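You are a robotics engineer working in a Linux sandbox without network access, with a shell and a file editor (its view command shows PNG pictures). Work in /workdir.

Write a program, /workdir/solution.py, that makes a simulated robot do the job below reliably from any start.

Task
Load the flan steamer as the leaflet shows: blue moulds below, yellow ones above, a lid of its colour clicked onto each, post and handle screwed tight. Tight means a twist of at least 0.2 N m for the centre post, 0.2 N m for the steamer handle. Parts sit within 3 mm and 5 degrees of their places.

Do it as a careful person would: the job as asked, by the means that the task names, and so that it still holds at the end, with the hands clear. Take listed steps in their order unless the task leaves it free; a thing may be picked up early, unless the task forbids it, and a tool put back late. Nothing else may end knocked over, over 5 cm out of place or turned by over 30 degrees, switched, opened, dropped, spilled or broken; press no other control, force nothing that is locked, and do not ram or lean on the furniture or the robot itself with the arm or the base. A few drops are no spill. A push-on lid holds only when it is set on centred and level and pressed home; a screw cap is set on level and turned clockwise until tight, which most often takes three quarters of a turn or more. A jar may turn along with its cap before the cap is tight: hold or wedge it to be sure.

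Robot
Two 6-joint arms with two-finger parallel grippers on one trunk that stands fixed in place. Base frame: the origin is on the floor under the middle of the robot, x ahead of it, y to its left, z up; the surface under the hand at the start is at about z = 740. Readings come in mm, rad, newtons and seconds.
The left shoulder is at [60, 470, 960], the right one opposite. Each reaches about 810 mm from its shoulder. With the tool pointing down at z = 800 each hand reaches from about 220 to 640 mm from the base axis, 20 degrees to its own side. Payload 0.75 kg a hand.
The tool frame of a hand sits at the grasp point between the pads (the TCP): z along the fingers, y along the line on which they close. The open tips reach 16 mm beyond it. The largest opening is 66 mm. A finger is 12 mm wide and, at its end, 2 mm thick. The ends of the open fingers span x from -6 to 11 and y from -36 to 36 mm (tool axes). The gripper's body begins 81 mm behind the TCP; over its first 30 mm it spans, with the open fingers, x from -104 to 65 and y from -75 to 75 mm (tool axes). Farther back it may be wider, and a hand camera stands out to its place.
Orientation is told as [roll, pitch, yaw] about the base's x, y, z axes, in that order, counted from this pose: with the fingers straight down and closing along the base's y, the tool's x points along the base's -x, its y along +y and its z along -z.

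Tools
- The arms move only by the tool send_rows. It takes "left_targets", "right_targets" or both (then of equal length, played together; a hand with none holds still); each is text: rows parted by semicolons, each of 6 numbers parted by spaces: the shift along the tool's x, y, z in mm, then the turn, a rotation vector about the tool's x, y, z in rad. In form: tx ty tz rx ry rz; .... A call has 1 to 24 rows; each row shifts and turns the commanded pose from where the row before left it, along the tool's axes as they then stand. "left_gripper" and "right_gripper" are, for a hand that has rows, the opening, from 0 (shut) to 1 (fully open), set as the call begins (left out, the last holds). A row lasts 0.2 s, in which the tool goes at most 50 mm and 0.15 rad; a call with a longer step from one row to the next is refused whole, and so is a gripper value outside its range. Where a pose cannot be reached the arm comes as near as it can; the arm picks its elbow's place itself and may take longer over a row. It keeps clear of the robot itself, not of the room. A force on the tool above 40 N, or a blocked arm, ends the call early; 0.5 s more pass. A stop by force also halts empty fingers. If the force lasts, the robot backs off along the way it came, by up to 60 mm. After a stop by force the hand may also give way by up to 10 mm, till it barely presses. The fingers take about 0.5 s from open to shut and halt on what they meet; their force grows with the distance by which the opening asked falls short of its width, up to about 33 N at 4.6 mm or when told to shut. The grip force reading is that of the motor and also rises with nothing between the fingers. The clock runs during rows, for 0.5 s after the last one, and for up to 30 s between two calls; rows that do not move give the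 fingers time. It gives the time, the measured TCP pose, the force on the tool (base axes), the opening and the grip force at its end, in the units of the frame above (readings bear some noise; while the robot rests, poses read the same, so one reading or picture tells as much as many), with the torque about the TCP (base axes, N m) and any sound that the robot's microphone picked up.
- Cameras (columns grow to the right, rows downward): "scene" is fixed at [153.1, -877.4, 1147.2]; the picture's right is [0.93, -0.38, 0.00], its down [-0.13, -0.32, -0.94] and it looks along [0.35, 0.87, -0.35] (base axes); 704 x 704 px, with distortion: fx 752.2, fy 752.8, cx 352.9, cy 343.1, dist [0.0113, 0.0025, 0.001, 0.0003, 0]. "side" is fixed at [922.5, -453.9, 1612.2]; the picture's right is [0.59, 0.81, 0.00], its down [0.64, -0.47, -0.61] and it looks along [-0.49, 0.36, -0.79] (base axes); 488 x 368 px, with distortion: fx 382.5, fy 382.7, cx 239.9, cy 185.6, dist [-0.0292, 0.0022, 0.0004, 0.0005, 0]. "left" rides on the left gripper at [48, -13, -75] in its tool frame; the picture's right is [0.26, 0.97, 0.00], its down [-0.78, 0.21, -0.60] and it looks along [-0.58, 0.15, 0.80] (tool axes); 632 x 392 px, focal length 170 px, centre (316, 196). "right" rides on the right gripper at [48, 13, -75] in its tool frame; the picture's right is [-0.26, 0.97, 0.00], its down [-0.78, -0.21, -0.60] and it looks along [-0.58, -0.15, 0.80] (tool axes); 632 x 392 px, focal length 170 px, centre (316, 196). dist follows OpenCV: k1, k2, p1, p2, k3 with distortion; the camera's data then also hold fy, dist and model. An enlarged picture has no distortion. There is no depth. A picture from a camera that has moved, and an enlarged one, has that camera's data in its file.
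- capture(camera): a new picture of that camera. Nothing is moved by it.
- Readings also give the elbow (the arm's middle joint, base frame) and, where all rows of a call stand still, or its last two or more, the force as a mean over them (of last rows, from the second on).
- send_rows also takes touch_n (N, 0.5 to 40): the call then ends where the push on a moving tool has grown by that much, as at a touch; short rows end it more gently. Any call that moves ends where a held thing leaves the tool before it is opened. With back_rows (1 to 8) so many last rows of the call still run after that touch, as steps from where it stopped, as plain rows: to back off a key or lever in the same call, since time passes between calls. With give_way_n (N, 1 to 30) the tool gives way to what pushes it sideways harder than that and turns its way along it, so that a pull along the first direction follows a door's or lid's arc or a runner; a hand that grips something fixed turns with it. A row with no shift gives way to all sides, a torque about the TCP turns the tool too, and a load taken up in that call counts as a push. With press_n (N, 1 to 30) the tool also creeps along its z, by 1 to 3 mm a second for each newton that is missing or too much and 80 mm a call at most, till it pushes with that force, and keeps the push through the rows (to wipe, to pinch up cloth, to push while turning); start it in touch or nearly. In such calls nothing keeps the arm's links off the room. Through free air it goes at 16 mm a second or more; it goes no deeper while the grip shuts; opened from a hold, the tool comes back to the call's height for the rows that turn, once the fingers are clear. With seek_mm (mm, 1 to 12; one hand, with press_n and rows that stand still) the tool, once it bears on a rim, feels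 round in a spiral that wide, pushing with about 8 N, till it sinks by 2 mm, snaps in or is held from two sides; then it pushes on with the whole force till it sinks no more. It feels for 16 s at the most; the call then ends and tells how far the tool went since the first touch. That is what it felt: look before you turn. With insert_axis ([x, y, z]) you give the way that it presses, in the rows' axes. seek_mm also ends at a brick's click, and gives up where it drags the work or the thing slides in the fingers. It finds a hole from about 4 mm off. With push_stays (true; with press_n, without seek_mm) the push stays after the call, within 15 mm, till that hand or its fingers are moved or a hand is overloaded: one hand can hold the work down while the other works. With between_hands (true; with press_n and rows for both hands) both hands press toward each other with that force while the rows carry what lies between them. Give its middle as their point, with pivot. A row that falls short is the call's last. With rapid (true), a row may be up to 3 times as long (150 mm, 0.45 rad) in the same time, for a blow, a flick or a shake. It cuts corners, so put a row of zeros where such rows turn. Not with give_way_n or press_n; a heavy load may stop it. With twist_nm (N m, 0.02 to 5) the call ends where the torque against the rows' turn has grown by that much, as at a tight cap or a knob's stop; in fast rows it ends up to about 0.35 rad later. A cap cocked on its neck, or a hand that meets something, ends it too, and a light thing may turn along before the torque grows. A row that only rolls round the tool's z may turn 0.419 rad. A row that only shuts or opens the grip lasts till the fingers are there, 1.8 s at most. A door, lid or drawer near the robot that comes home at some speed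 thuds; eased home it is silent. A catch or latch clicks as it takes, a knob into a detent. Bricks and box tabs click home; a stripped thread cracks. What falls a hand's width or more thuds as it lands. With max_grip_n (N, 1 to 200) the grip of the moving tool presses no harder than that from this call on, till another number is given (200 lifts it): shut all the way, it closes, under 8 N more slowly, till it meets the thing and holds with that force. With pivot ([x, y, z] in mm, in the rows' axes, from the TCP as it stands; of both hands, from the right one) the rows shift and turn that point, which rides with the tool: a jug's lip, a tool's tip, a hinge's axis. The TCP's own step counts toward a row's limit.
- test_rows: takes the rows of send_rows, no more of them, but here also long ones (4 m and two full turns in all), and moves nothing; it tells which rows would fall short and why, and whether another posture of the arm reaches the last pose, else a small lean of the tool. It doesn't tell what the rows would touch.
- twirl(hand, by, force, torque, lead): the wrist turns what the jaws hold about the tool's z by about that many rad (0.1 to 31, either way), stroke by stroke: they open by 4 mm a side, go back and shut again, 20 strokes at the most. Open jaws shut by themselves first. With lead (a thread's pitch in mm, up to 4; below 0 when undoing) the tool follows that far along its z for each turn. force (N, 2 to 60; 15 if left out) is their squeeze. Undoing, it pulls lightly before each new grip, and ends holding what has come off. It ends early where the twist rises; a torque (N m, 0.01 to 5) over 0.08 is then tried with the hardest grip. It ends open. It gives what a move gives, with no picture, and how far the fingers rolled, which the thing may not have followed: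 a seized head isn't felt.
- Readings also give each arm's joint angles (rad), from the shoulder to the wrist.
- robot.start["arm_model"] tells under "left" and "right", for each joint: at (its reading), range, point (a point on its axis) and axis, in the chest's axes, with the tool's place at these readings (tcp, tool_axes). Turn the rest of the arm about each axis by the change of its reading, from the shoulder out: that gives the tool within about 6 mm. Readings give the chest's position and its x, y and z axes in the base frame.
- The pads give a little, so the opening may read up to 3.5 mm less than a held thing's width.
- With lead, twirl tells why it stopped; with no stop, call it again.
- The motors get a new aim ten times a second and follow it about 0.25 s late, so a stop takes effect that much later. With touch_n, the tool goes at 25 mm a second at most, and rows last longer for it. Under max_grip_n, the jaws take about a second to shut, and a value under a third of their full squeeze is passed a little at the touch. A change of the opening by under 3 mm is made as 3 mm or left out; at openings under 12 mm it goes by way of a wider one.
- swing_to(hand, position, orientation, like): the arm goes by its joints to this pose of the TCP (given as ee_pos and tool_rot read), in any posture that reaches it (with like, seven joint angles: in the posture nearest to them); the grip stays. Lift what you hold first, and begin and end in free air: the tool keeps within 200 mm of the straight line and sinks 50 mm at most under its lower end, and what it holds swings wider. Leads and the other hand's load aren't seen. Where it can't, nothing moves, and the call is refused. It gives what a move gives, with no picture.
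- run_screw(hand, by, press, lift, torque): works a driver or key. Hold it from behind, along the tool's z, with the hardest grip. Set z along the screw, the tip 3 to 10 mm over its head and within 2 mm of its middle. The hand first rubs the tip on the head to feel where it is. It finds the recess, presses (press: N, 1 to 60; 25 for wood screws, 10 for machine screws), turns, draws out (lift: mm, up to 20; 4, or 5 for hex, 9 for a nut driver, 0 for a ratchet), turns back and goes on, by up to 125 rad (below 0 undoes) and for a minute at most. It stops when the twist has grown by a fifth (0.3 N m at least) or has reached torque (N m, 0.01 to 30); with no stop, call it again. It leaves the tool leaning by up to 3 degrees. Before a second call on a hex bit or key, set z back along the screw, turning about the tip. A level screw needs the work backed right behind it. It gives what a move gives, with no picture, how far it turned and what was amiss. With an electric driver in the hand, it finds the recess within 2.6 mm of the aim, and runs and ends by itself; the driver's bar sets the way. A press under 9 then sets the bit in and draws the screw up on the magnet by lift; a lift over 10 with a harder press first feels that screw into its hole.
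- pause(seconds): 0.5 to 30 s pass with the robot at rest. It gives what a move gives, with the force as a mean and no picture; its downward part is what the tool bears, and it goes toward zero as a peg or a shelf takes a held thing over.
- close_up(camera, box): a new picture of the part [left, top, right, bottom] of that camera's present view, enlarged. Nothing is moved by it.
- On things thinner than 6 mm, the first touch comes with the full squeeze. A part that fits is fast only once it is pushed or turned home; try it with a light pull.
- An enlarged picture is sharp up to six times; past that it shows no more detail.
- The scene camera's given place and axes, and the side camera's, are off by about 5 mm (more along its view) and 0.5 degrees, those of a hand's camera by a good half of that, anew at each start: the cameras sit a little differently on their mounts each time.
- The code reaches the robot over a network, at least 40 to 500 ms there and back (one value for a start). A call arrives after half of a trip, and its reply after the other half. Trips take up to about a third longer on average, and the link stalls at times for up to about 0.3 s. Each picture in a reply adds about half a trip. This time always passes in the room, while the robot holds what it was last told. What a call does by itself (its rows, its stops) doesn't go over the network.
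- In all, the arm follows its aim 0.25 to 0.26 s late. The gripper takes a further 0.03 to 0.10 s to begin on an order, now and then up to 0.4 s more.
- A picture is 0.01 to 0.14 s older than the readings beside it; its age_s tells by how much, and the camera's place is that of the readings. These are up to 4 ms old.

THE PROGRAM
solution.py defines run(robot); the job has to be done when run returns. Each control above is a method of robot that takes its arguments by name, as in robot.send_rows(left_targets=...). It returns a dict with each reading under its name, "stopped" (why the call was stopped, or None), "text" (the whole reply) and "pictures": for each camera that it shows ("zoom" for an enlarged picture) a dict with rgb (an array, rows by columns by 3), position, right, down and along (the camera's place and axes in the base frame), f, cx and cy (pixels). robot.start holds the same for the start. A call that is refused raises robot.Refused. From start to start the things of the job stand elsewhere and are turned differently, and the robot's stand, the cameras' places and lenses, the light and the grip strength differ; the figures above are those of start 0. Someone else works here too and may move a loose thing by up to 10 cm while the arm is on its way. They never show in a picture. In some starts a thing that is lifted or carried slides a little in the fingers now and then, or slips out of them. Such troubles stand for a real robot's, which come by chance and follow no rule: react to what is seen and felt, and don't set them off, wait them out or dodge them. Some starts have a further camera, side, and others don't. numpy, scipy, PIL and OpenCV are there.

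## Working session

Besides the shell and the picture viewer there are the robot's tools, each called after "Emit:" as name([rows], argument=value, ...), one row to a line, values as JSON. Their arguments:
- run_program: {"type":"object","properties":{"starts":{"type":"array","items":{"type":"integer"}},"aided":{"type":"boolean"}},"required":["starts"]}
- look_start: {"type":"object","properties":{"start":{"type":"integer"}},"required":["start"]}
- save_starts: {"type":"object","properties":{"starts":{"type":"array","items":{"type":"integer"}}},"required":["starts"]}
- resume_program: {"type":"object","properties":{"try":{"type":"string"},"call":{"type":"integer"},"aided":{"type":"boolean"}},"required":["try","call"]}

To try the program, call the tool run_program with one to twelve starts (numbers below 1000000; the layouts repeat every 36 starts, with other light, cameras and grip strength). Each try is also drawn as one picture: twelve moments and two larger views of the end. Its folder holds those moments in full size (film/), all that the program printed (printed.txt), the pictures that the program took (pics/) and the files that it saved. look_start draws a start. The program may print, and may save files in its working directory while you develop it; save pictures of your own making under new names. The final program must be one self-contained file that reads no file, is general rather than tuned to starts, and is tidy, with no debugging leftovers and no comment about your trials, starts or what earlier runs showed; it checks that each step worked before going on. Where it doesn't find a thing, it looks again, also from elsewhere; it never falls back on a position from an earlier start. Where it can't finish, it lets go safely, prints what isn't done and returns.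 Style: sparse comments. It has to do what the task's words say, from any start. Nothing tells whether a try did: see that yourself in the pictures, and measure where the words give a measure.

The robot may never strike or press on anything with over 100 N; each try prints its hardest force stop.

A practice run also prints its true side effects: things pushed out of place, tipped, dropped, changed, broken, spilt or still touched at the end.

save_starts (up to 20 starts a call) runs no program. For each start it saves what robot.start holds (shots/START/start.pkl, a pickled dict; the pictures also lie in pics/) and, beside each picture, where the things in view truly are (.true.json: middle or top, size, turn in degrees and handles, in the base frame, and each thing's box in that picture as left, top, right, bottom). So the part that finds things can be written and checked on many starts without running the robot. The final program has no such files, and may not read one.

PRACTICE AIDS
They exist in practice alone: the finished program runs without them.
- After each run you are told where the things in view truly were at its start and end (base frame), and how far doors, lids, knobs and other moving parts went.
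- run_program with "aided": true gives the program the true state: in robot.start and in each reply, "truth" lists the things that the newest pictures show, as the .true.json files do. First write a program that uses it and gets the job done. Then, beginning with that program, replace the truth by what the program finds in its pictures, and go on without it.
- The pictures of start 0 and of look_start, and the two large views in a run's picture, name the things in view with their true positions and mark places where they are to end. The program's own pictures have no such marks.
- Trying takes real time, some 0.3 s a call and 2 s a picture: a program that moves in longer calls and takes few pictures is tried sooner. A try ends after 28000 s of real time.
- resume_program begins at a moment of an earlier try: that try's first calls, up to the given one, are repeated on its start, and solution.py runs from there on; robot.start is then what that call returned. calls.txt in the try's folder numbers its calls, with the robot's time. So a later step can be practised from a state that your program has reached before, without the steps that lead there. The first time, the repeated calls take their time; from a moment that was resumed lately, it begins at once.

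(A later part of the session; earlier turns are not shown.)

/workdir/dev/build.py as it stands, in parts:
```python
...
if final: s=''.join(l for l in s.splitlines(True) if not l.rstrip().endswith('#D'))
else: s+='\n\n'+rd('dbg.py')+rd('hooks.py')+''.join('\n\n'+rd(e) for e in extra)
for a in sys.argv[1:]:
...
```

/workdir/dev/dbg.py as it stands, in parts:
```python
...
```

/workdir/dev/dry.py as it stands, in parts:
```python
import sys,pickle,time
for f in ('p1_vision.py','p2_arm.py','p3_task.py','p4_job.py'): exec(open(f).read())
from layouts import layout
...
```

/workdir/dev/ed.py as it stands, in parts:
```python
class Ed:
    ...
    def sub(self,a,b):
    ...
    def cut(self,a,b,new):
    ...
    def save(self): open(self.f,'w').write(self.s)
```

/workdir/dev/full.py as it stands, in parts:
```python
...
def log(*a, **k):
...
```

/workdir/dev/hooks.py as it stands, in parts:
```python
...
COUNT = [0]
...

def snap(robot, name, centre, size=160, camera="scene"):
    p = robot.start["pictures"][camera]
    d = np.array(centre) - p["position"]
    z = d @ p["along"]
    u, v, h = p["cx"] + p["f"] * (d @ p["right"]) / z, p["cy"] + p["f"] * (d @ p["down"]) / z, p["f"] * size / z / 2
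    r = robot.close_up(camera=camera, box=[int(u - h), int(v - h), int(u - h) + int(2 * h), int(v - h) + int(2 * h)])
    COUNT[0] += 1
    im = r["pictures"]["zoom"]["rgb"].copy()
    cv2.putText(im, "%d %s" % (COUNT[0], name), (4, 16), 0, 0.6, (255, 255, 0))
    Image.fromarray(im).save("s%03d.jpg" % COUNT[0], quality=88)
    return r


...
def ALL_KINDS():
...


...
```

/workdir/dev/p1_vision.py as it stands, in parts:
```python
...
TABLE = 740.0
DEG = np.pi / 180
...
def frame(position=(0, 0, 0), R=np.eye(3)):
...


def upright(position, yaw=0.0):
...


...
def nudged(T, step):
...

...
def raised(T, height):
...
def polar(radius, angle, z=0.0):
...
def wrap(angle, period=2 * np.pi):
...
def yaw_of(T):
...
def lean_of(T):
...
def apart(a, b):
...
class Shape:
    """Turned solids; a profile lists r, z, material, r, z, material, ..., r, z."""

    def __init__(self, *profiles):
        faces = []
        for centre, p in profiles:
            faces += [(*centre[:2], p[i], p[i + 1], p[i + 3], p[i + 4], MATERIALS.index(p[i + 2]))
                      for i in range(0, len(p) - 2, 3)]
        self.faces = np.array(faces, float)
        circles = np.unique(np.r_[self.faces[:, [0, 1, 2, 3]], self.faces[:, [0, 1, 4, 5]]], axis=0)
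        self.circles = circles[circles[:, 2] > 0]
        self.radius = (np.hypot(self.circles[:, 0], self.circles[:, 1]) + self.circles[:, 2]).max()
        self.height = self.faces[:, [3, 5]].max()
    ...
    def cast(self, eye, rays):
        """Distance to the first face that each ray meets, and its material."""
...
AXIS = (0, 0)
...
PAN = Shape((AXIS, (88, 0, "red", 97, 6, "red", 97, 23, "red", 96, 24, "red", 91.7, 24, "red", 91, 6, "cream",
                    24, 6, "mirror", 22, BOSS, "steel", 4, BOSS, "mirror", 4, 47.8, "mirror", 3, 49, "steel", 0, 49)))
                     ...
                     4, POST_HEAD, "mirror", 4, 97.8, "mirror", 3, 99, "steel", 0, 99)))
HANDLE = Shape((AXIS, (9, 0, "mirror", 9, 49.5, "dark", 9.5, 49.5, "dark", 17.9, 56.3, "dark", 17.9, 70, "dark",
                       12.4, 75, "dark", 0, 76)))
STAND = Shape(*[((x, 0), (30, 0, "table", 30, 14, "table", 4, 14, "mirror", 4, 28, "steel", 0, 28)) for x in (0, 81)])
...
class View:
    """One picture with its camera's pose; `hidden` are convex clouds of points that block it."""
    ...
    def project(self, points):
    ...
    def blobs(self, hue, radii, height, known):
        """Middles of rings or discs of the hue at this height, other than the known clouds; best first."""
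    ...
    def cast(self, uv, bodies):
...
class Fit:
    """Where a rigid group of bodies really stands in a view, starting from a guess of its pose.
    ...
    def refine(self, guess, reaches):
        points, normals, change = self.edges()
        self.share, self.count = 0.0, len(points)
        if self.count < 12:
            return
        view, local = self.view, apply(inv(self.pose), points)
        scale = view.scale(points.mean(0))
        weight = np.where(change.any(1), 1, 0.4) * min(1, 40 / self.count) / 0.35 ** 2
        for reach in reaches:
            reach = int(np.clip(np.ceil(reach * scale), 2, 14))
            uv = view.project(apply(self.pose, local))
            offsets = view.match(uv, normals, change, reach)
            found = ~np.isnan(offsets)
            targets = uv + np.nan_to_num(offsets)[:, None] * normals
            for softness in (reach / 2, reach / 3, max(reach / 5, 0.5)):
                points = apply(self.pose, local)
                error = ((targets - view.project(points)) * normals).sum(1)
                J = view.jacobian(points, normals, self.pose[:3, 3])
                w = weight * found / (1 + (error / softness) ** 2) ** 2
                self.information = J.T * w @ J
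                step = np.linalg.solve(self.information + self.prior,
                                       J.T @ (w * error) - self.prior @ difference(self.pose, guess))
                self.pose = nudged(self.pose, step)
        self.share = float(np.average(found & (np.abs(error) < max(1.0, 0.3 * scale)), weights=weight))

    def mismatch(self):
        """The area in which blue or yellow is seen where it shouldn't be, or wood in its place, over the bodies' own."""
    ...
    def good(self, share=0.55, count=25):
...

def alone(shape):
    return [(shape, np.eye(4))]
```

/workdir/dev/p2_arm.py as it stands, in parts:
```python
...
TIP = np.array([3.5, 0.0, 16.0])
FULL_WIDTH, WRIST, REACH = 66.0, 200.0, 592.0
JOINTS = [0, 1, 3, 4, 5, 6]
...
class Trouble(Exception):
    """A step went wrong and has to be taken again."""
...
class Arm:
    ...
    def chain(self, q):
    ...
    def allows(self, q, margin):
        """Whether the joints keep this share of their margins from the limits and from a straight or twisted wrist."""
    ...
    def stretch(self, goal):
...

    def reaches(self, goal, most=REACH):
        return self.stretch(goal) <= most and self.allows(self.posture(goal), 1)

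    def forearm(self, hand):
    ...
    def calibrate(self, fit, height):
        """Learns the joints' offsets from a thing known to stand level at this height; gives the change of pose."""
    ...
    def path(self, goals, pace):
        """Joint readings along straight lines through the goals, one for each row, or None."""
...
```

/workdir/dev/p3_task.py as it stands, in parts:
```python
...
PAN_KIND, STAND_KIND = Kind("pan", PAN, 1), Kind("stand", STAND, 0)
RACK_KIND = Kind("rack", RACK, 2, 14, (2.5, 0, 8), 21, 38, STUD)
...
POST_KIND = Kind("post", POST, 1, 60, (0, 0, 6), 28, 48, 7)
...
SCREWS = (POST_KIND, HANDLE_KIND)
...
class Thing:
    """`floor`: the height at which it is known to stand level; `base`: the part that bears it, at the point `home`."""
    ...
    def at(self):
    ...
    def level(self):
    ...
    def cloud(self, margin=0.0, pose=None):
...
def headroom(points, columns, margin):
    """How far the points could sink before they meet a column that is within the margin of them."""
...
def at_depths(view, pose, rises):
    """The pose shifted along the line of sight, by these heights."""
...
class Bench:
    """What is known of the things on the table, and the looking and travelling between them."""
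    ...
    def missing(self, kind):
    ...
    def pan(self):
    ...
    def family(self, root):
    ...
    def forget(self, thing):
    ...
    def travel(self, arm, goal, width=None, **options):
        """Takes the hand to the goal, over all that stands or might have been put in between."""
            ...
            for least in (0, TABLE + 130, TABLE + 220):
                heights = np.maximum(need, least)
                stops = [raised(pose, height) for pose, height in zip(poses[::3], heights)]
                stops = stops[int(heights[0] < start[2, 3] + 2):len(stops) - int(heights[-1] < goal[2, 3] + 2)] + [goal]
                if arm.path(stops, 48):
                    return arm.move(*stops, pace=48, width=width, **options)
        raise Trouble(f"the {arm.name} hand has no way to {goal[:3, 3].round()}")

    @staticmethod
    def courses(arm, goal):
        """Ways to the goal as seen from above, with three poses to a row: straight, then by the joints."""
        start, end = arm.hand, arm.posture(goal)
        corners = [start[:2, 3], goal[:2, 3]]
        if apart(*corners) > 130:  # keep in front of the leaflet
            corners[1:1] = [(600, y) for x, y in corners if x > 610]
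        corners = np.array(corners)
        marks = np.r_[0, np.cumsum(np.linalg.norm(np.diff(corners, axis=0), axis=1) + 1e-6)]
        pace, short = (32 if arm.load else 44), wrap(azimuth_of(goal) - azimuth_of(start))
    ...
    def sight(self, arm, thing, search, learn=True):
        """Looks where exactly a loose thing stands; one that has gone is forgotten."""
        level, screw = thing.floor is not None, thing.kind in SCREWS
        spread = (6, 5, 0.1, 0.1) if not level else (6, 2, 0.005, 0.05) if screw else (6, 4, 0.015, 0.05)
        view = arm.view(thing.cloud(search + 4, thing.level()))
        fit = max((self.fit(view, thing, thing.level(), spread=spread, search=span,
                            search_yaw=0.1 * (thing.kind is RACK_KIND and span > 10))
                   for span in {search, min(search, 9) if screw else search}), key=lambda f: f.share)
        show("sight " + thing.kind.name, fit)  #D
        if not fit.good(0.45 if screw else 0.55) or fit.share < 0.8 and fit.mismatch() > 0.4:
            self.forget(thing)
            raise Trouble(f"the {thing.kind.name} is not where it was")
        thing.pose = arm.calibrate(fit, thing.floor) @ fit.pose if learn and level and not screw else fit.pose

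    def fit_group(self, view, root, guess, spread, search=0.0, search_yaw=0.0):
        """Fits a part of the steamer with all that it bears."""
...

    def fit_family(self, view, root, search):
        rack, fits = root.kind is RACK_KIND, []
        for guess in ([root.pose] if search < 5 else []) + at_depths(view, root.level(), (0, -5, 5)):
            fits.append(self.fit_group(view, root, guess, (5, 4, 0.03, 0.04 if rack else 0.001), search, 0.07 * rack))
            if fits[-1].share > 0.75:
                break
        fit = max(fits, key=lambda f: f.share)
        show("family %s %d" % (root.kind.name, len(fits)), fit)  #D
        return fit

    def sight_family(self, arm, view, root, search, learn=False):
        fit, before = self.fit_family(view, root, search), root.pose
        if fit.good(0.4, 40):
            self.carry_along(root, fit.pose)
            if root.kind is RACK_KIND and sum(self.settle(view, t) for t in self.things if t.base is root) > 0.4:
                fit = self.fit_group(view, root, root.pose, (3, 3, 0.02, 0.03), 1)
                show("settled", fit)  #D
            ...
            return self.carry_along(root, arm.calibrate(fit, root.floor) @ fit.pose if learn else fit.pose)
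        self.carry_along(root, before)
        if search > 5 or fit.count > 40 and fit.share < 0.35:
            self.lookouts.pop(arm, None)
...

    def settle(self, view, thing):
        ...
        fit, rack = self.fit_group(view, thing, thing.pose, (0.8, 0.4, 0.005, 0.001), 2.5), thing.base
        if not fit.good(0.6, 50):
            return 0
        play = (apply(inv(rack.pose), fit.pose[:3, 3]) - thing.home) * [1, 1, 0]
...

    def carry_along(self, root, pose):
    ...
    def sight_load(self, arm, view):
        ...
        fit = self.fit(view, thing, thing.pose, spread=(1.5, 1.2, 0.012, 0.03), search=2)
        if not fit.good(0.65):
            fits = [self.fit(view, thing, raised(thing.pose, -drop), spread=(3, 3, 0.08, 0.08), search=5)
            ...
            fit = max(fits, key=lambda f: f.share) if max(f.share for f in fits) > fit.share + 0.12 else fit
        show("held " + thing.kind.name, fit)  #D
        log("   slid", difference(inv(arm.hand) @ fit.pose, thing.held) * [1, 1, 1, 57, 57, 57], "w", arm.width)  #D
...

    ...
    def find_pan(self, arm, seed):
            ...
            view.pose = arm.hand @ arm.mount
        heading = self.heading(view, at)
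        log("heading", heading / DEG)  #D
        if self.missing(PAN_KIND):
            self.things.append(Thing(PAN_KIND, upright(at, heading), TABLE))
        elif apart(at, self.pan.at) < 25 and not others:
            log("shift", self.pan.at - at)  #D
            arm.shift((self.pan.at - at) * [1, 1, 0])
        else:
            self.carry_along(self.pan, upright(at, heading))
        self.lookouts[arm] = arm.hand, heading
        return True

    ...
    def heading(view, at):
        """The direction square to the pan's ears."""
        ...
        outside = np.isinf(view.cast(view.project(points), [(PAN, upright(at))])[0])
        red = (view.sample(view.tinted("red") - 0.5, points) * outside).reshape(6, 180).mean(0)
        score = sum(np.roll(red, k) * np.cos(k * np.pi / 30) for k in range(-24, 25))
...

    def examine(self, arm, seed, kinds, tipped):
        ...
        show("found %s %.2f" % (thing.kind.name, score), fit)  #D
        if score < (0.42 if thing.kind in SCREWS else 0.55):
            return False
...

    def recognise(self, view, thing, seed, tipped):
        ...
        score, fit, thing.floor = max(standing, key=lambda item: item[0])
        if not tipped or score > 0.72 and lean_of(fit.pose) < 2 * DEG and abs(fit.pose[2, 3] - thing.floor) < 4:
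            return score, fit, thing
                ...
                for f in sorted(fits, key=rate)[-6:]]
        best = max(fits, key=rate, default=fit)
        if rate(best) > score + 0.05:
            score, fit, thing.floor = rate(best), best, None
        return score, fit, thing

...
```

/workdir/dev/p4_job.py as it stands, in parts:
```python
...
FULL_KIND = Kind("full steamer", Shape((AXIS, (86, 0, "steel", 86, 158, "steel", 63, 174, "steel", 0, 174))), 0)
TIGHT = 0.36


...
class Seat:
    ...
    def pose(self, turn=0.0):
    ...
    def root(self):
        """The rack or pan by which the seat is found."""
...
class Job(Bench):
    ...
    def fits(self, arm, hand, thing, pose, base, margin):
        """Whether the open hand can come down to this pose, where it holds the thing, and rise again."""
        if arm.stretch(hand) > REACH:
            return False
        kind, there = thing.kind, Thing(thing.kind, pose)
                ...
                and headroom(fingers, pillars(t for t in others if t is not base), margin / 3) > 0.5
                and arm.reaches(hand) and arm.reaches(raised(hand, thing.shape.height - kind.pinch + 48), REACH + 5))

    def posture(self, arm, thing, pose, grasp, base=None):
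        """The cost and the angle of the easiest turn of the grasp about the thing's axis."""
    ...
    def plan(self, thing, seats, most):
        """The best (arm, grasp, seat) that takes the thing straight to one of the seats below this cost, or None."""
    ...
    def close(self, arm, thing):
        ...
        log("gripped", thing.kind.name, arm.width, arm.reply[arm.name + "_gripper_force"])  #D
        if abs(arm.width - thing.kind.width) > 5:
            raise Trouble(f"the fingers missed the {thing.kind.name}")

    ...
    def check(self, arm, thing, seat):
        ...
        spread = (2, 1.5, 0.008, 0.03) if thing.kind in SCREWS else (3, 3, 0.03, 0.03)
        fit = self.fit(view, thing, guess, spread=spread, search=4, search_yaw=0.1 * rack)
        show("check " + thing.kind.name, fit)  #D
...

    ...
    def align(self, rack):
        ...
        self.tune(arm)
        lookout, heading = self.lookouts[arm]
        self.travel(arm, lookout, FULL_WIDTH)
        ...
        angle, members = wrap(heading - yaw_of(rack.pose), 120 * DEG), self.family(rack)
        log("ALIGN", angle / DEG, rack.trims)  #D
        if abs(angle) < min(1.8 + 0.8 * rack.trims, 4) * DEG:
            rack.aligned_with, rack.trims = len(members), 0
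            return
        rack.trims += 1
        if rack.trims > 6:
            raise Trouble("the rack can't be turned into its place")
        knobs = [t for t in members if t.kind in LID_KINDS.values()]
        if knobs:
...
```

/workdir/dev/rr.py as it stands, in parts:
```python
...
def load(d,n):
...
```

View /workdir/dev/m.png

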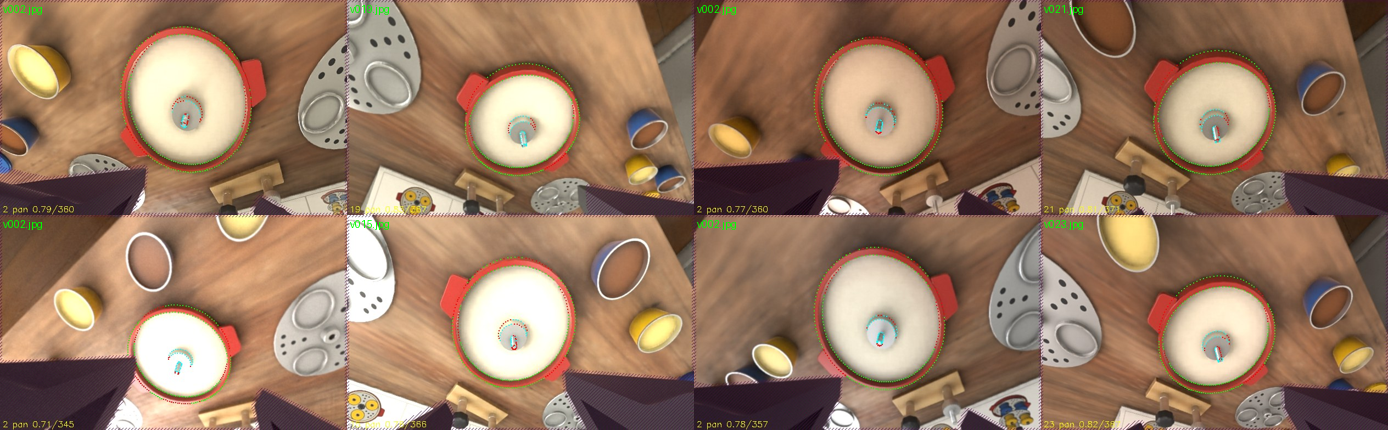

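```bash
cd /workdir/dev && cat > hd.py <<'E'
from rr import *
import glob,os
exec(open('p2_arm.py').read()); exec(open('p3_task.py').read())
def pic_for(d,v):
    a=np.array(Image.open(f'{d}/v{v:03d}.jpg').resize((40,25)),float)
    fs=sorted(glob.glob(d+'/pics/*_zoom.png'))[:40]
    return os.path.basename(min(fs,key=lambda f:np.median(np.abs(np.clip(np.array(Image.open(f).convert('RGB').resize((40,25)),float)*1.15,0,255)-a))))[:-4]
rows=[]
for n,vs in ((14,(2,19)),(6,(2,21)),(9,(2,15)),(17,(2,23))):
  for k in vs:
    d=f'../runs/022_start{n}'; v=load(d,pic_for(d,k))
    seed=v.blobs('red',(86,100),760,[])[0]; at=seed
    f=max((Fit(v,g,alone(PAN),(),(15,20,0.08,0.001),32) for g in at_depths(v,upright([*at[:2],TABLE]),np.arange(-2,3)*8)),key=lambda f:f.share)
    f=Fit(v,f.pose,alone(PAN),(),(15,20,0.08,0.001),6)
    v.pose=inv(f.pose)@v.pose; v.pose=frame((440,80,TABLE))@v.pose; at=np.array([440,80,TABLE])
    old=Bench.heading(v,at)/DEG
    A=np.arange(0,360,0.5); pts=np.array([at+polar(r,a*DEG,22) for r in np.arange(92,122,0.5) for a in A])
    uv=v.project(pts).reshape(60,720,2).astype(np.float32); im=cv2.remap(v.rgb,uv,None,cv2.INTER_LINEAR).astype(np.uint8)
    for s in (90,270): cv2.line(im,(int((s+old)*2),0),(int((s+old)*2),59),(0,255,0))
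    rows.append(cv2.resize(im,None,fx=2,fy=1.5)); print(n,k,round(f.share,2),round(old,1))
Image.fromarray(np.vstack(rows)).save('m.png')
E
python hd.py
```

```text
14 2 0.78 -4.5
14 19 0.84 -1.5
6 2 0.76 2.6
6 21 0.81 -4.2
9 2 0.69 -2.2
9 15 0.75 0.9
17 2 0.77 -1.6
17 23 0.82 3.2
```

View /workdir/dev/m.png

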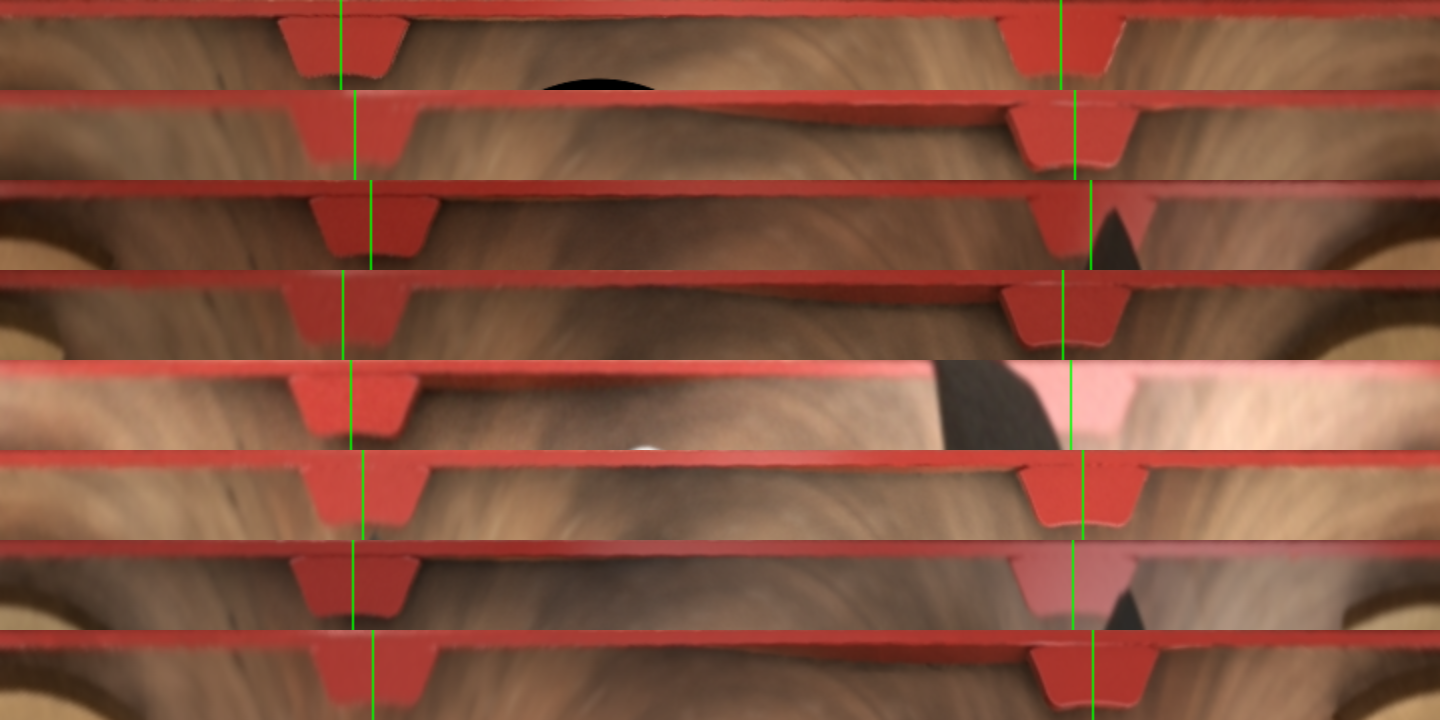

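```bash
cd /workdir/dev && cat > e.py <<'E'
from ed import Ed
e=Ed('p1_vision.py')
e.sub('''    """Turned solids; a profile lists r, z, material, r, z, material, ..., r, z."""

    def __init__(self, *profiles):
        faces = []''','''    """Turned solids; a profile lists r, z, material, r, z, material, ..., r, z. `slack`: how far they are from round."""

    def __init__(self, *profiles, slack=0.4):
        faces, self.slack = [], slack''')
e.sub('''"dark", 0, 76)))''','''"dark", 0, 76)), slack=0.9)''')
e.sub('''HANDLE = Shape((AXIS, (9, 0, "mirror", 9, 49.5, "dark", 9.5, 49.5, "dark", 17.9, 56.3, "dark", 17.9, 70, "dark",''','''HANDLE = Shape((AXIS, (9, 0, "mirror", 9, 49.5, "dark", 9.5, 49.5, "dark", 17.7, 56.3, "dark", 17.7, 70, "dark",''')
e.sub('''        for reach in reaches:
            reach = int(np.clip(np.ceil(reach * scale), 2, 14))''','''        slack = max(1.5, self.parts[0][0].slack * scale)
        for reach in reaches:
            reach = int(np.clip(np.ceil(reach * scale), np.ceil(slack), 14))''')
e.sub("for softness in (reach / 2, reach / 3, max(reach / 5, 0.5)):","for softness in np.maximum(reach / np.array([2, 3, 5]), 0.7 * slack):")
e.sub("(np.abs(error) < max(1.0, 0.3 * scale))","(np.abs(error) < slack)")
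e.sub('''def alone(shape):
    return [(shape, np.eye(4))]
''','''def best_of(fits, enough):
    """The best of the fits, which are made one by one until one is good enough."""
    best = None
    for fit in fits:
        best = fit if best is None or fit.share > best.share else best
        if best.share > enough:
            break
    return best


def alone(shape):
    return [(shape, np.eye(4))]
''')
e.save()

e=Ed('p2_arm.py')
e.sub("FULL_WIDTH, WRIST, REACH = 66.0, 200.0, 592.0","FULL_WIDTH, WRIST, REACH = 66.0, 200.0, 590.0")
e.sub('''    def reaches(self, goal, most=REACH):
        return self.stretch(goal) <= most and self.allows(self.posture(goal), 1)
''','''    def reaches(self, goal, extra=0):
        """With a load in hand, less is kept in reserve than for a plan."""
        return (self.stretch(goal) <= min(REACH + extra + 9 * bool(self.load), REACH + 11)
                and self.allows(self.posture(goal), 0.6 if self.load else 1))
''')
e.save()

e=Ed('p3_task.py')
e.cut("        view = arm.view(thing.cloud(search + 4, thing.level()))","        thing.pose = arm.calibrate(fit, thing.floor) @ fit.pose if learn and",'''        view = arm.view(thing.cloud(search + 4, thing.level()))
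        fit = best_of((self.fit(view, thing, guess, spread=spread, search=span,
                                search_yaw=0.1 * (thing.kind is RACK_KIND and span > 10))
                       for guess in at_depths(view, thing.level(), (0,) if screw else (0, 6, -6, 12))
                       for span in sorted({search, min(search, 9) if screw else search})), 0.6 if screw else 0.8)
        show("sight " + thing.kind.name, fit)  #D
        faint = thing.kind is POST_KIND and apart(fit.pose[:3, 3], thing.at) < 15
        if not fit.good(0.35 if faint else 0.5 if screw else 0.6) or fit.share < 0.85 and fit.mismatch() > 0.4:
            self.forget(thing)
            raise Trouble(f"the {thing.kind.name} is not where it was")
''')
e.cut("    def fit_family(","    def sight_family",'''    def fit_family(self, view, root, search):
        """A loose rack may have tipped on its hub."""
        rack = root.kind is RACK_KIND
        fit = lambda guess: self.fit_group(view, root, guess, (5, 4, 0.03, 0.04 if rack else 0.001), search, 0.07 * rack)
        best = best_of(map(fit, [root.pose] * (search < 5) + at_depths(view, root.level(), (0, -5, 5))), 0.78)
        if rack and best.share < 0.6:
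            tipped = [nudged(root.level(), np.r_[0, 0, 0, polar(4 * DEG, a * DEG)]) for a in range(0, 360, 60)]
            best = best_of(chain([best], map(fit, tipped)), 0.78)
        show("family " + root.kind.name, best)  #D
        return best

''')
e.sub('''        self.carry_along(root, before)
        if search > 5 or fit.count > 40 and fit.share < 0.35:''','''        self.carry_along(root, before)
        if search > 5:''')
e.sub("        if not fit.good(0.6, 50):\n            return 0","        if not fit.good(0.45, 40):\n            return 0")
e.cut("        if not fit.good(0.65):","        show(\"held \"",'''        if not fit.good(0.75):
            slid = best_of((self.fit(view, thing, raised(thing.pose, -drop), spread=(3, 3, 0.08, 0.08), search=5,
                                     search_yaw=0.5 * (thing.kind is RACK_KIND)) for drop in (0, 4, 8)), 0.85)
            fit = slid if slid.share > fit.share + 0.12 else fit
''')
e.sub('''        heading = self.heading(view, at)
        log("heading", heading / DEG)  #D
        if self.missing(PAN_KIND):
            self.things.append(Thing(PAN_KIND, upright(at, heading), TABLE))
''','''        if self.missing(PAN_KIND):
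            self.things.append(Thing(PAN_KIND, upright(at), TABLE))
            self.pan.pose = upright(at, self.heading(view))
''')
e.sub('''            self.carry_along(self.pan, upright(at, heading))
        self.lookouts[arm] = arm.hand, heading''','''            self.carry_along(self.pan, upright(at, yaw_of(self.pan.pose)))
            self.carry_along(self.pan, upright(at, self.heading(view)))
        self.lookouts[arm] = arm.hand''')
e.cut("    @staticmethod\n    def heading(view, at):","        red = (view.sample",'''    def heading(self, view):
        """The direction square to the pan's ears."""
        points = np.array([self.pan.at + polar(r, a * DEG, 22) for r in (104, 107, 110) for a in range(360)])
        outside = np.isinf(view.cast(view.project(points), [(t.shape, t.pose) for t in self.family(self.pan)])[0])
''')
e.sub('''        if not tipped or score > 0.72 and''','''        if not tipped or score > 0.72 - 0.15 * (kind in SCREWS) and''')
e.sub('''        best = max(fits, key=rate, default=fit)
        if rate(best) > score + 0.05:
            score, fit, thing.floor = rate(best), best, None
''','''        for other in fits:
            propped = headroom(thing.cloud(0, other.pose), columns[1:], 10) < 15
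            at_rest = np.abs(lean_of(other.pose) / DEG - [0, 83, 146, 180]).min() < 9
            if (propped or at_rest) and rate(other) - other.mismatch() / 2 > score + 0.05 * (thing.floor is not None):
                score, fit, thing.floor = rate(other) - other.mismatch() / 2, other, None
''')
e.sub("if score < (0.42 if thing.kind in SCREWS else 0.55):","if score < (0.48 if thing.kind in SCREWS else 0.58):")
e.save()

e=Ed('p4_job.py')
e.sub("if arm.stretch(hand) > REACH:\n            return False","if arm.stretch(hand) > REACH + 11:\n            return False")
e.sub("thing.shape.height - kind.pinch + 48), REACH + 5))","thing.shape.height - kind.pinch + 48), 7))")
e.sub('''        if abs(arm.width - thing.kind.width) > 5:
''','''        if abs(arm.width - thing.kind.width) > 5.5:
            if thing.base is None:
                self.forget(thing)
''')
e.sub("fit = self.fit(view, thing, guess, spread=spread, search=4, search_yaw=0.1 * rack)","fit = self.fit(view, thing, guess, spread=spread, search=4, search_yaw=0.35 * rack)")
e.cut("        lookout, heading = self.lookouts[arm]","        log(\"ALIGN\"",'''        self.travel(arm, self.lookouts[arm], FULL_WIDTH)
        view = arm.view(np.r_[rack.cloud(20), self.pan.cloud(22)])
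        self.sight_family(arm, view, rack, 20)
        lead = HANDLE_DRAG * (rack.base is not self.pan)
        angle, members = wrap(self.heading(view) + lead - yaw_of(rack.pose), 120 * DEG), self.family(rack)
''')
e.sub("TIGHT = 0.36\n","TIGHT = 0.36  # N m as read, with the wrist's own friction\nHANDLE_DRAG = 3 * DEG  # the upper rack turns along a little as the handle gets tight\n")
e.sub('''        if abs(angle) < min(1.8 + 0.8 * rack.trims, 4) * DEG:
            rack.aligned_with, rack.trims = len(members), 0
            return
        rack.trims += 1
        if rack.trims > 6:
            raise Trouble("the rack can't be turned into its place")
''','''        if abs(angle) < (2 + 0.8 * rack.trims) * DEG or rack.trims > 4:
            if abs(angle) > 5 * DEG:
                print(f"A rack stands turned by {abs(angle) / DEG:.0f} degrees from the leaflet's picture.")
            rack.aligned_with, rack.trims = len(members), 0
            return
        rack.trims += 1
''')
e.save()

e=Ed('hooks.py')
e.sub('''def snap(robot''','''FITS = []
_view_init, _fit_init, _show = View.__init__, Fit.__init__, show
def _vi(self, picture, pose, hidden=()):
    _view_init(self, picture, pose, hidden); self.src = (list(picture["position"]), picture["f"], picture["cx"], picture["cy"]); self.hidden = hidden
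def _fi(self, view, pose, parts, others=(), *a, **k):
    self.args = (pose, a, k, view.pose); _fit_init(self, view, pose, parts, others, *a, **k)
View.__init__, Fit.__init__ = _vi, _fi
def show(name, f):
    _show(name, f)
    nm = lambda L: [([k.name for k in ALL_KINDS() if k.shape is s][0], p) for s, p in L]
    with open("fits.pkl", "ab") as o:
        pickle.dump(dict(n=COUNT[0], name=name, src=f.view.src, hidden=f.view.hidden, args=f.args, parts=nm(f.parts), others=nm(f.others), pose=f.pose, share=f.share), o)


def snap(robot''')
e.save()
E
python e.py && python build.py full.py && cat dry.py | head -50 && python dry.py 9 14 6 2>&1 | tail -5 | cut -c1-250
```

```text
1886 lines
import sys,pickle,time
for f in ('p1_vision.py','p2_arm.py','p3_task.py','p4_job.py'): exec(open(f).read())
from layouts import layout
log=record=show=mark=lambda *a,**k:None
class R: pass
def make(n):
    r=R(); r.start=pickle.load(open(f'../shots/{n}/start.pkl','rb')); job=Job(r); cnt={'flan mould':0,'flan lid':0}
    for t in layout(n):
        c=t['centre']; k={'steamer pan':PAN_KIND,'flan rack':RACK_KIND,'centre post':POST_KIND}.get(t['name'])
        if k is None:
            cnt[t['name']]+=1; k=(MOULD_KINDS if 'mould' in t['name'] else LID_KINDS)[['blue','yellow'][cnt[t['name']]%2]]
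        z=STAND_TOP if k is POST_KIND else TABLE
        job.things.append(Thing(k,upright((c[0],c[1],z),(t['yaw']+90)*DEG*(k is RACK_KIND)),z))
        if k is POST_KIND:
            h=np.array([c[0],c[1],z])+polar(81,t['yaw']*DEG); job.things+=[Thing(HANDLE_KIND,upright(h),z),Thing(STAND_KIND,upright([*h[:2],TABLE],t['yaw']*DEG+np.pi))]
    pass
    return job
def dry(n):
    job=make(n); out=[]; st={}
    def pick(arm,thing,grasp,learn=True):
        thing.held,arm.load=inv(grasp),thing; st['t']=thing; thing.floor=None; st['hand']=thing.level()@grasp
        out.append('%s:%s%d/%d'%(thing.kind.name.split()[-1][:1].upper(),arm.name[0],round(np.arcsin(-grasp[2,0])/DEG),wrap(azimuth_of(st['hand'])-arm.bearing(thing.at))/DEG))
    def insert(arm,seat):
        t=arm.load; turn=job.posture(arm,t,seat.pose(),inv(t.held),seat.base)[1]; t.pose=seat.pose(turn); out[-1]+='>%d'%(wrap(azimuth_of(t.pose@inv(t.held))-arm.bearing(t.at))/DEG); arm.load=None; st['pose']=t.pose
    def aside(arm,seats):
        t=arm.load; t.pose=next(iter(seats)).pose(); t.floor=TABLE; arm.load=None; out[-1]+='>T(%d,%d)'%tuple(t.at[:2])
    def check(arm,t,seat): t.pose=st['pose']; job.adopt(t,seat)
    def align(r):
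        r.aligned_with=len(job.family(r))
        if r.aligned_with>1: return
        a,t,h=job.stroke(r,0.5); r.pose=upright(r.at); out.append('[%s%d,%.1f]'%(a.name[0],t/DEG+.5,h))
    def tighten(s):
        s.pose=upright(apply(s.base.pose,HUB*UP)); a,t,h=job.stroke(s,0); s.tight=True; out.append('[%s%d,%.1f]'%(a.name[0],t/DEG+.5,h))
    no=lambda *a,**k:None
    job.pick,job.insert,job.set_aside,job.check,job.align,job.tighten=pick,insert,aside,check,align,tighten
    job.tune=job.look_at_stud=job.let_go=no; job.click_on=lambda arm,seat: check(arm,st['t'],seat)
    t0=time.time()
    try:
        while job.to_do() and len(out)<40:
            w,step,sub=job.to_do(); step(sub)
    except Trouble as e: out.append('FAIL '+str(e))
    print(n,'%.0fs'%(time.time()-t0),*out,flush=True)
if __name__=='__main__':
    for n in sys.argv[1:]: dry(int(n))
9 26s R:r25/0>0 [l15,1.0] M:r25/2>1 M:r30/-26>1 M:l20/2>2 L:l15/0>0 L:l15/1>0 L:l25/32>2 P:l40/1>0 [l25,1.0] H:l55/-8>T(360,-81) R:l15/-1>0 [l25,1.0] M:l15/-1>0 M:l20/17>0 M:l25/34>2 L:r20/-1>1 L:r15/-2>T(300,-164) L:r10/0>T(300,13) L:l30/14>0 L:l30/
14 9s R:r25/0>0 [l0,2.8] M:r15/-1>0 M:r15/1>T(372,-128) M:l30/2>2 M:l15/0>0 L:l15/0>0 L:l15/0>0 L:l10/14>2 P:l15/0>0 [l0,2.8] H:l30/0>T(384,-104) R:l15/2>0 [l0,2.8] M:l10/0>0 M:l10/0>0 M:l5/-1>2 L:r20/2>0 L:r15/0>T(300,-164) L:r10/0>T(300,-45) L:l30/
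6 7s R:r25/0>0 [l0,2.8] M:r15/0>0 M:l25/2>0 M:l20/0>2 L:l20/0>0 L:l15/-1>0 L:l10/-19>2 P:l20/0>0 [l0,2.8] H:l30/1>T(600,204) R:l15/0>0 [l0,2.8] M:l15/1>0 M:l15/0>0 M:l10/0>2 L:r25/2>0 L:r15/0>T(396,-128) L:r5/0>T(300,-57) L:l30/0>0 L:l15/0>2 H:l15/1>
```

```bash
cd /workdir/dev; ls -la; wc -l p1_vision.py p2_arm.py p3_task.py p4_job.py full.py hooks.py build.py; ls ../runs
```

```text
total 1064
drwxr-xr-x 2 agent agent   4096 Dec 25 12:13 .
drwxr-xr-x 7 agent agent   4096 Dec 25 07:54 ..
-rw-r--r-- 1 agent agent    883 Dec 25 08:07 an3.py
-rw-r--r-- 1 agent agent  31241 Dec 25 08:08 an3b.pkl
-rw-r--r-- 1 agent agent   2943 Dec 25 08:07 an3b.py
-rw-r--r-- 1 agent agent    770 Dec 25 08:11 an4.py
-rw-r--r-- 1 agent agent    711 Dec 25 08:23 b1.py
-rw-r--r-- 1 agent agent   2416 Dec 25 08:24 b2.py
-rw-r--r-- 1 agent agent   1612 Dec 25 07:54 base0.py
-rw-r--r-- 1 agent agent    634 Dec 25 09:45 build.py
-rw-r--r-- 1 agent agent   2412 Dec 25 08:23 bundle.py
-rw-r--r-- 1 agent agent   1114 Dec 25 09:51 d_.py
-rw-r--r-- 1 agent agent    670 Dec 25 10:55 dbg.py
-rw-r--r-- 1 agent agent   2663 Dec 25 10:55 dry.py
-rw-r--r-- 1 agent agent   9187 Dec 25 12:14 e.py
-rw-r--r-- 1 agent agent    694 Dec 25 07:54 e1.py
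-rw-r--r-- 1 agent agent   1355 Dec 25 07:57 e2.py
-rw-r--r-- 1 agent agent   1073 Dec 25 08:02 e3.py
-rw-r--r-- 1 agent agent   1596 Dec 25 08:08 e4.py
-rw-r--r-- 1 agent agent   1510 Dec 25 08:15 e5.py
-rw-r--r-- 1 agent agent    421 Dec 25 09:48 ed.py
-rw-r--r-- 1 agent agent   2593 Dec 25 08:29 f1.py
-rw-r--r-- 1 agent agent   2944 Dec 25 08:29 f2.py
-rw-r--r-- 1 agent agent   1382 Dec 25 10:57 full.py
-rw-r--r-- 1 agent agent   1563 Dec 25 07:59 geo1.py
-rw-r--r-- 1 agent agent   1964 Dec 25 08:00 geo2.py
-rw-r--r-- 1 agent agent   1543 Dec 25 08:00 geo3.py
-rw-r--r-- 1 agent agent    997 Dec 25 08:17 geo4.py
-rw-r--r-- 1 agent agent   2426 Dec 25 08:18 geo5.py
-rw-r--r-- 1 agent agent   1864 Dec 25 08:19 geo5b.py
-rw-r--r-- 1 agent agent    682 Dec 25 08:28 hb.py
-rw-r--r-- 1 agent agent   1362 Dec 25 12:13 hd.py
-rw-r--r-- 1 agent agent   5807 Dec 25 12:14 hooks.py
-rw-r--r-- 1 agent agent    330 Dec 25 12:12 k1.py
-rw-r--r-- 1 agent agent   1228 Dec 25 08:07 kin.py
-rw-r--r-- 1 agent agent    912 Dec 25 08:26 layouts.py
-rwxr-xr-x 1 agent agent    135 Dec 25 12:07 lg.sh
-rw-r--r-- 1 agent agent 670754 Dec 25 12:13 m.png
-rw-r--r-- 1 agent agent    683 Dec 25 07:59 mont.py
-rw-r--r-- 1 agent agent    695 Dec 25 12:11 ms.py
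-rw-r--r-- 1 agent agent   6362 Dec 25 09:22 old_p3.py
-rw-r--r-- 1 agent agent  21282 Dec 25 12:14 p1_vision.py
-rw-r--r-- 1 agent agent  16496 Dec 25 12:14 p2_arm.py
-rw-r--r-- 1 agent agent  24989 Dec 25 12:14 p3_task.py
-rw-r--r-- 1 agent agent  19086 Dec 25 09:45 p3_v1.py
-rw-r--r-- 1 agent agent  26849 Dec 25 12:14 p4_job.py
-rw-r--r-- 1 agent agent   1162 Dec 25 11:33 play.py
-rw-r--r-- 1 agent agent   1147 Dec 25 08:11 plot.py
-rw-r--r-- 1 agent agent   1488 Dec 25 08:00 rackposes.pkl
-rw-r--r-- 1 agent agent    549 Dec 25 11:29 rc.py
-rw-r--r-- 1 agent agent   1436 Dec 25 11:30 rr.py
-rw-r--r-- 1 agent agent    613 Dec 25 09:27 s1.py
-rw-r--r-- 1 agent agent   1860 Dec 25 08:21 t1.py
-rw-r--r-- 1 agent agent   1028 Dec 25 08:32 t2.py
-rw-r--r-- 1 agent agent   1336 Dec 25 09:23 t3.py
-rw-r--r-- 1 agent agent   1595 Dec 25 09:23 t4.py
-rw-r--r-- 1 agent agent   1131 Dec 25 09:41 t5.py
-rw-r--r-- 1 agent agent    552 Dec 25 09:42 t6.py
-rw-r--r-- 1 agent agent   4298 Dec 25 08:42 x1.py
-rw-r--r-- 1 agent agent   1207 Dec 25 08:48 x2.py
-rw-r--r-- 1 agent agent   1769 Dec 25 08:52 x3.py
-rw-r--r-- 1 agent agent   1144 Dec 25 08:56 x4.py
-rw-r--r-- 1 agent agent   1640 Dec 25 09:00 x5.py
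-rw-r--r-- 1 agent agent   1073 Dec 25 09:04 x6.py
-rw-r--r-- 1 agent agent   1192 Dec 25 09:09 x7.py
-rw-r--r-- 1 agent agent   2573 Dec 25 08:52 xlib.py
  411 p1_vision.py
  318 p2_arm.py
  441 p3_task.py
  543 p4_job.py
   26 full.py
  129 hooks.py
   10 build.py
 1878 total
002_start0
003_start0
004_start0
005_start0
006_start0
007_start0
008_start0
009_start0
010_start0
011_start0
012_start0
012_start1
013_start0
014_start0
015_start0
016_start0
017_start0
018_start1
018_start9
019_start0
020_start0
020_start1
021_start0
021_start1
021_start2
021_start3
022_start1
022_start11
022_start14
022_start17
022_start2
022_start4
022_start6
022_start9
```

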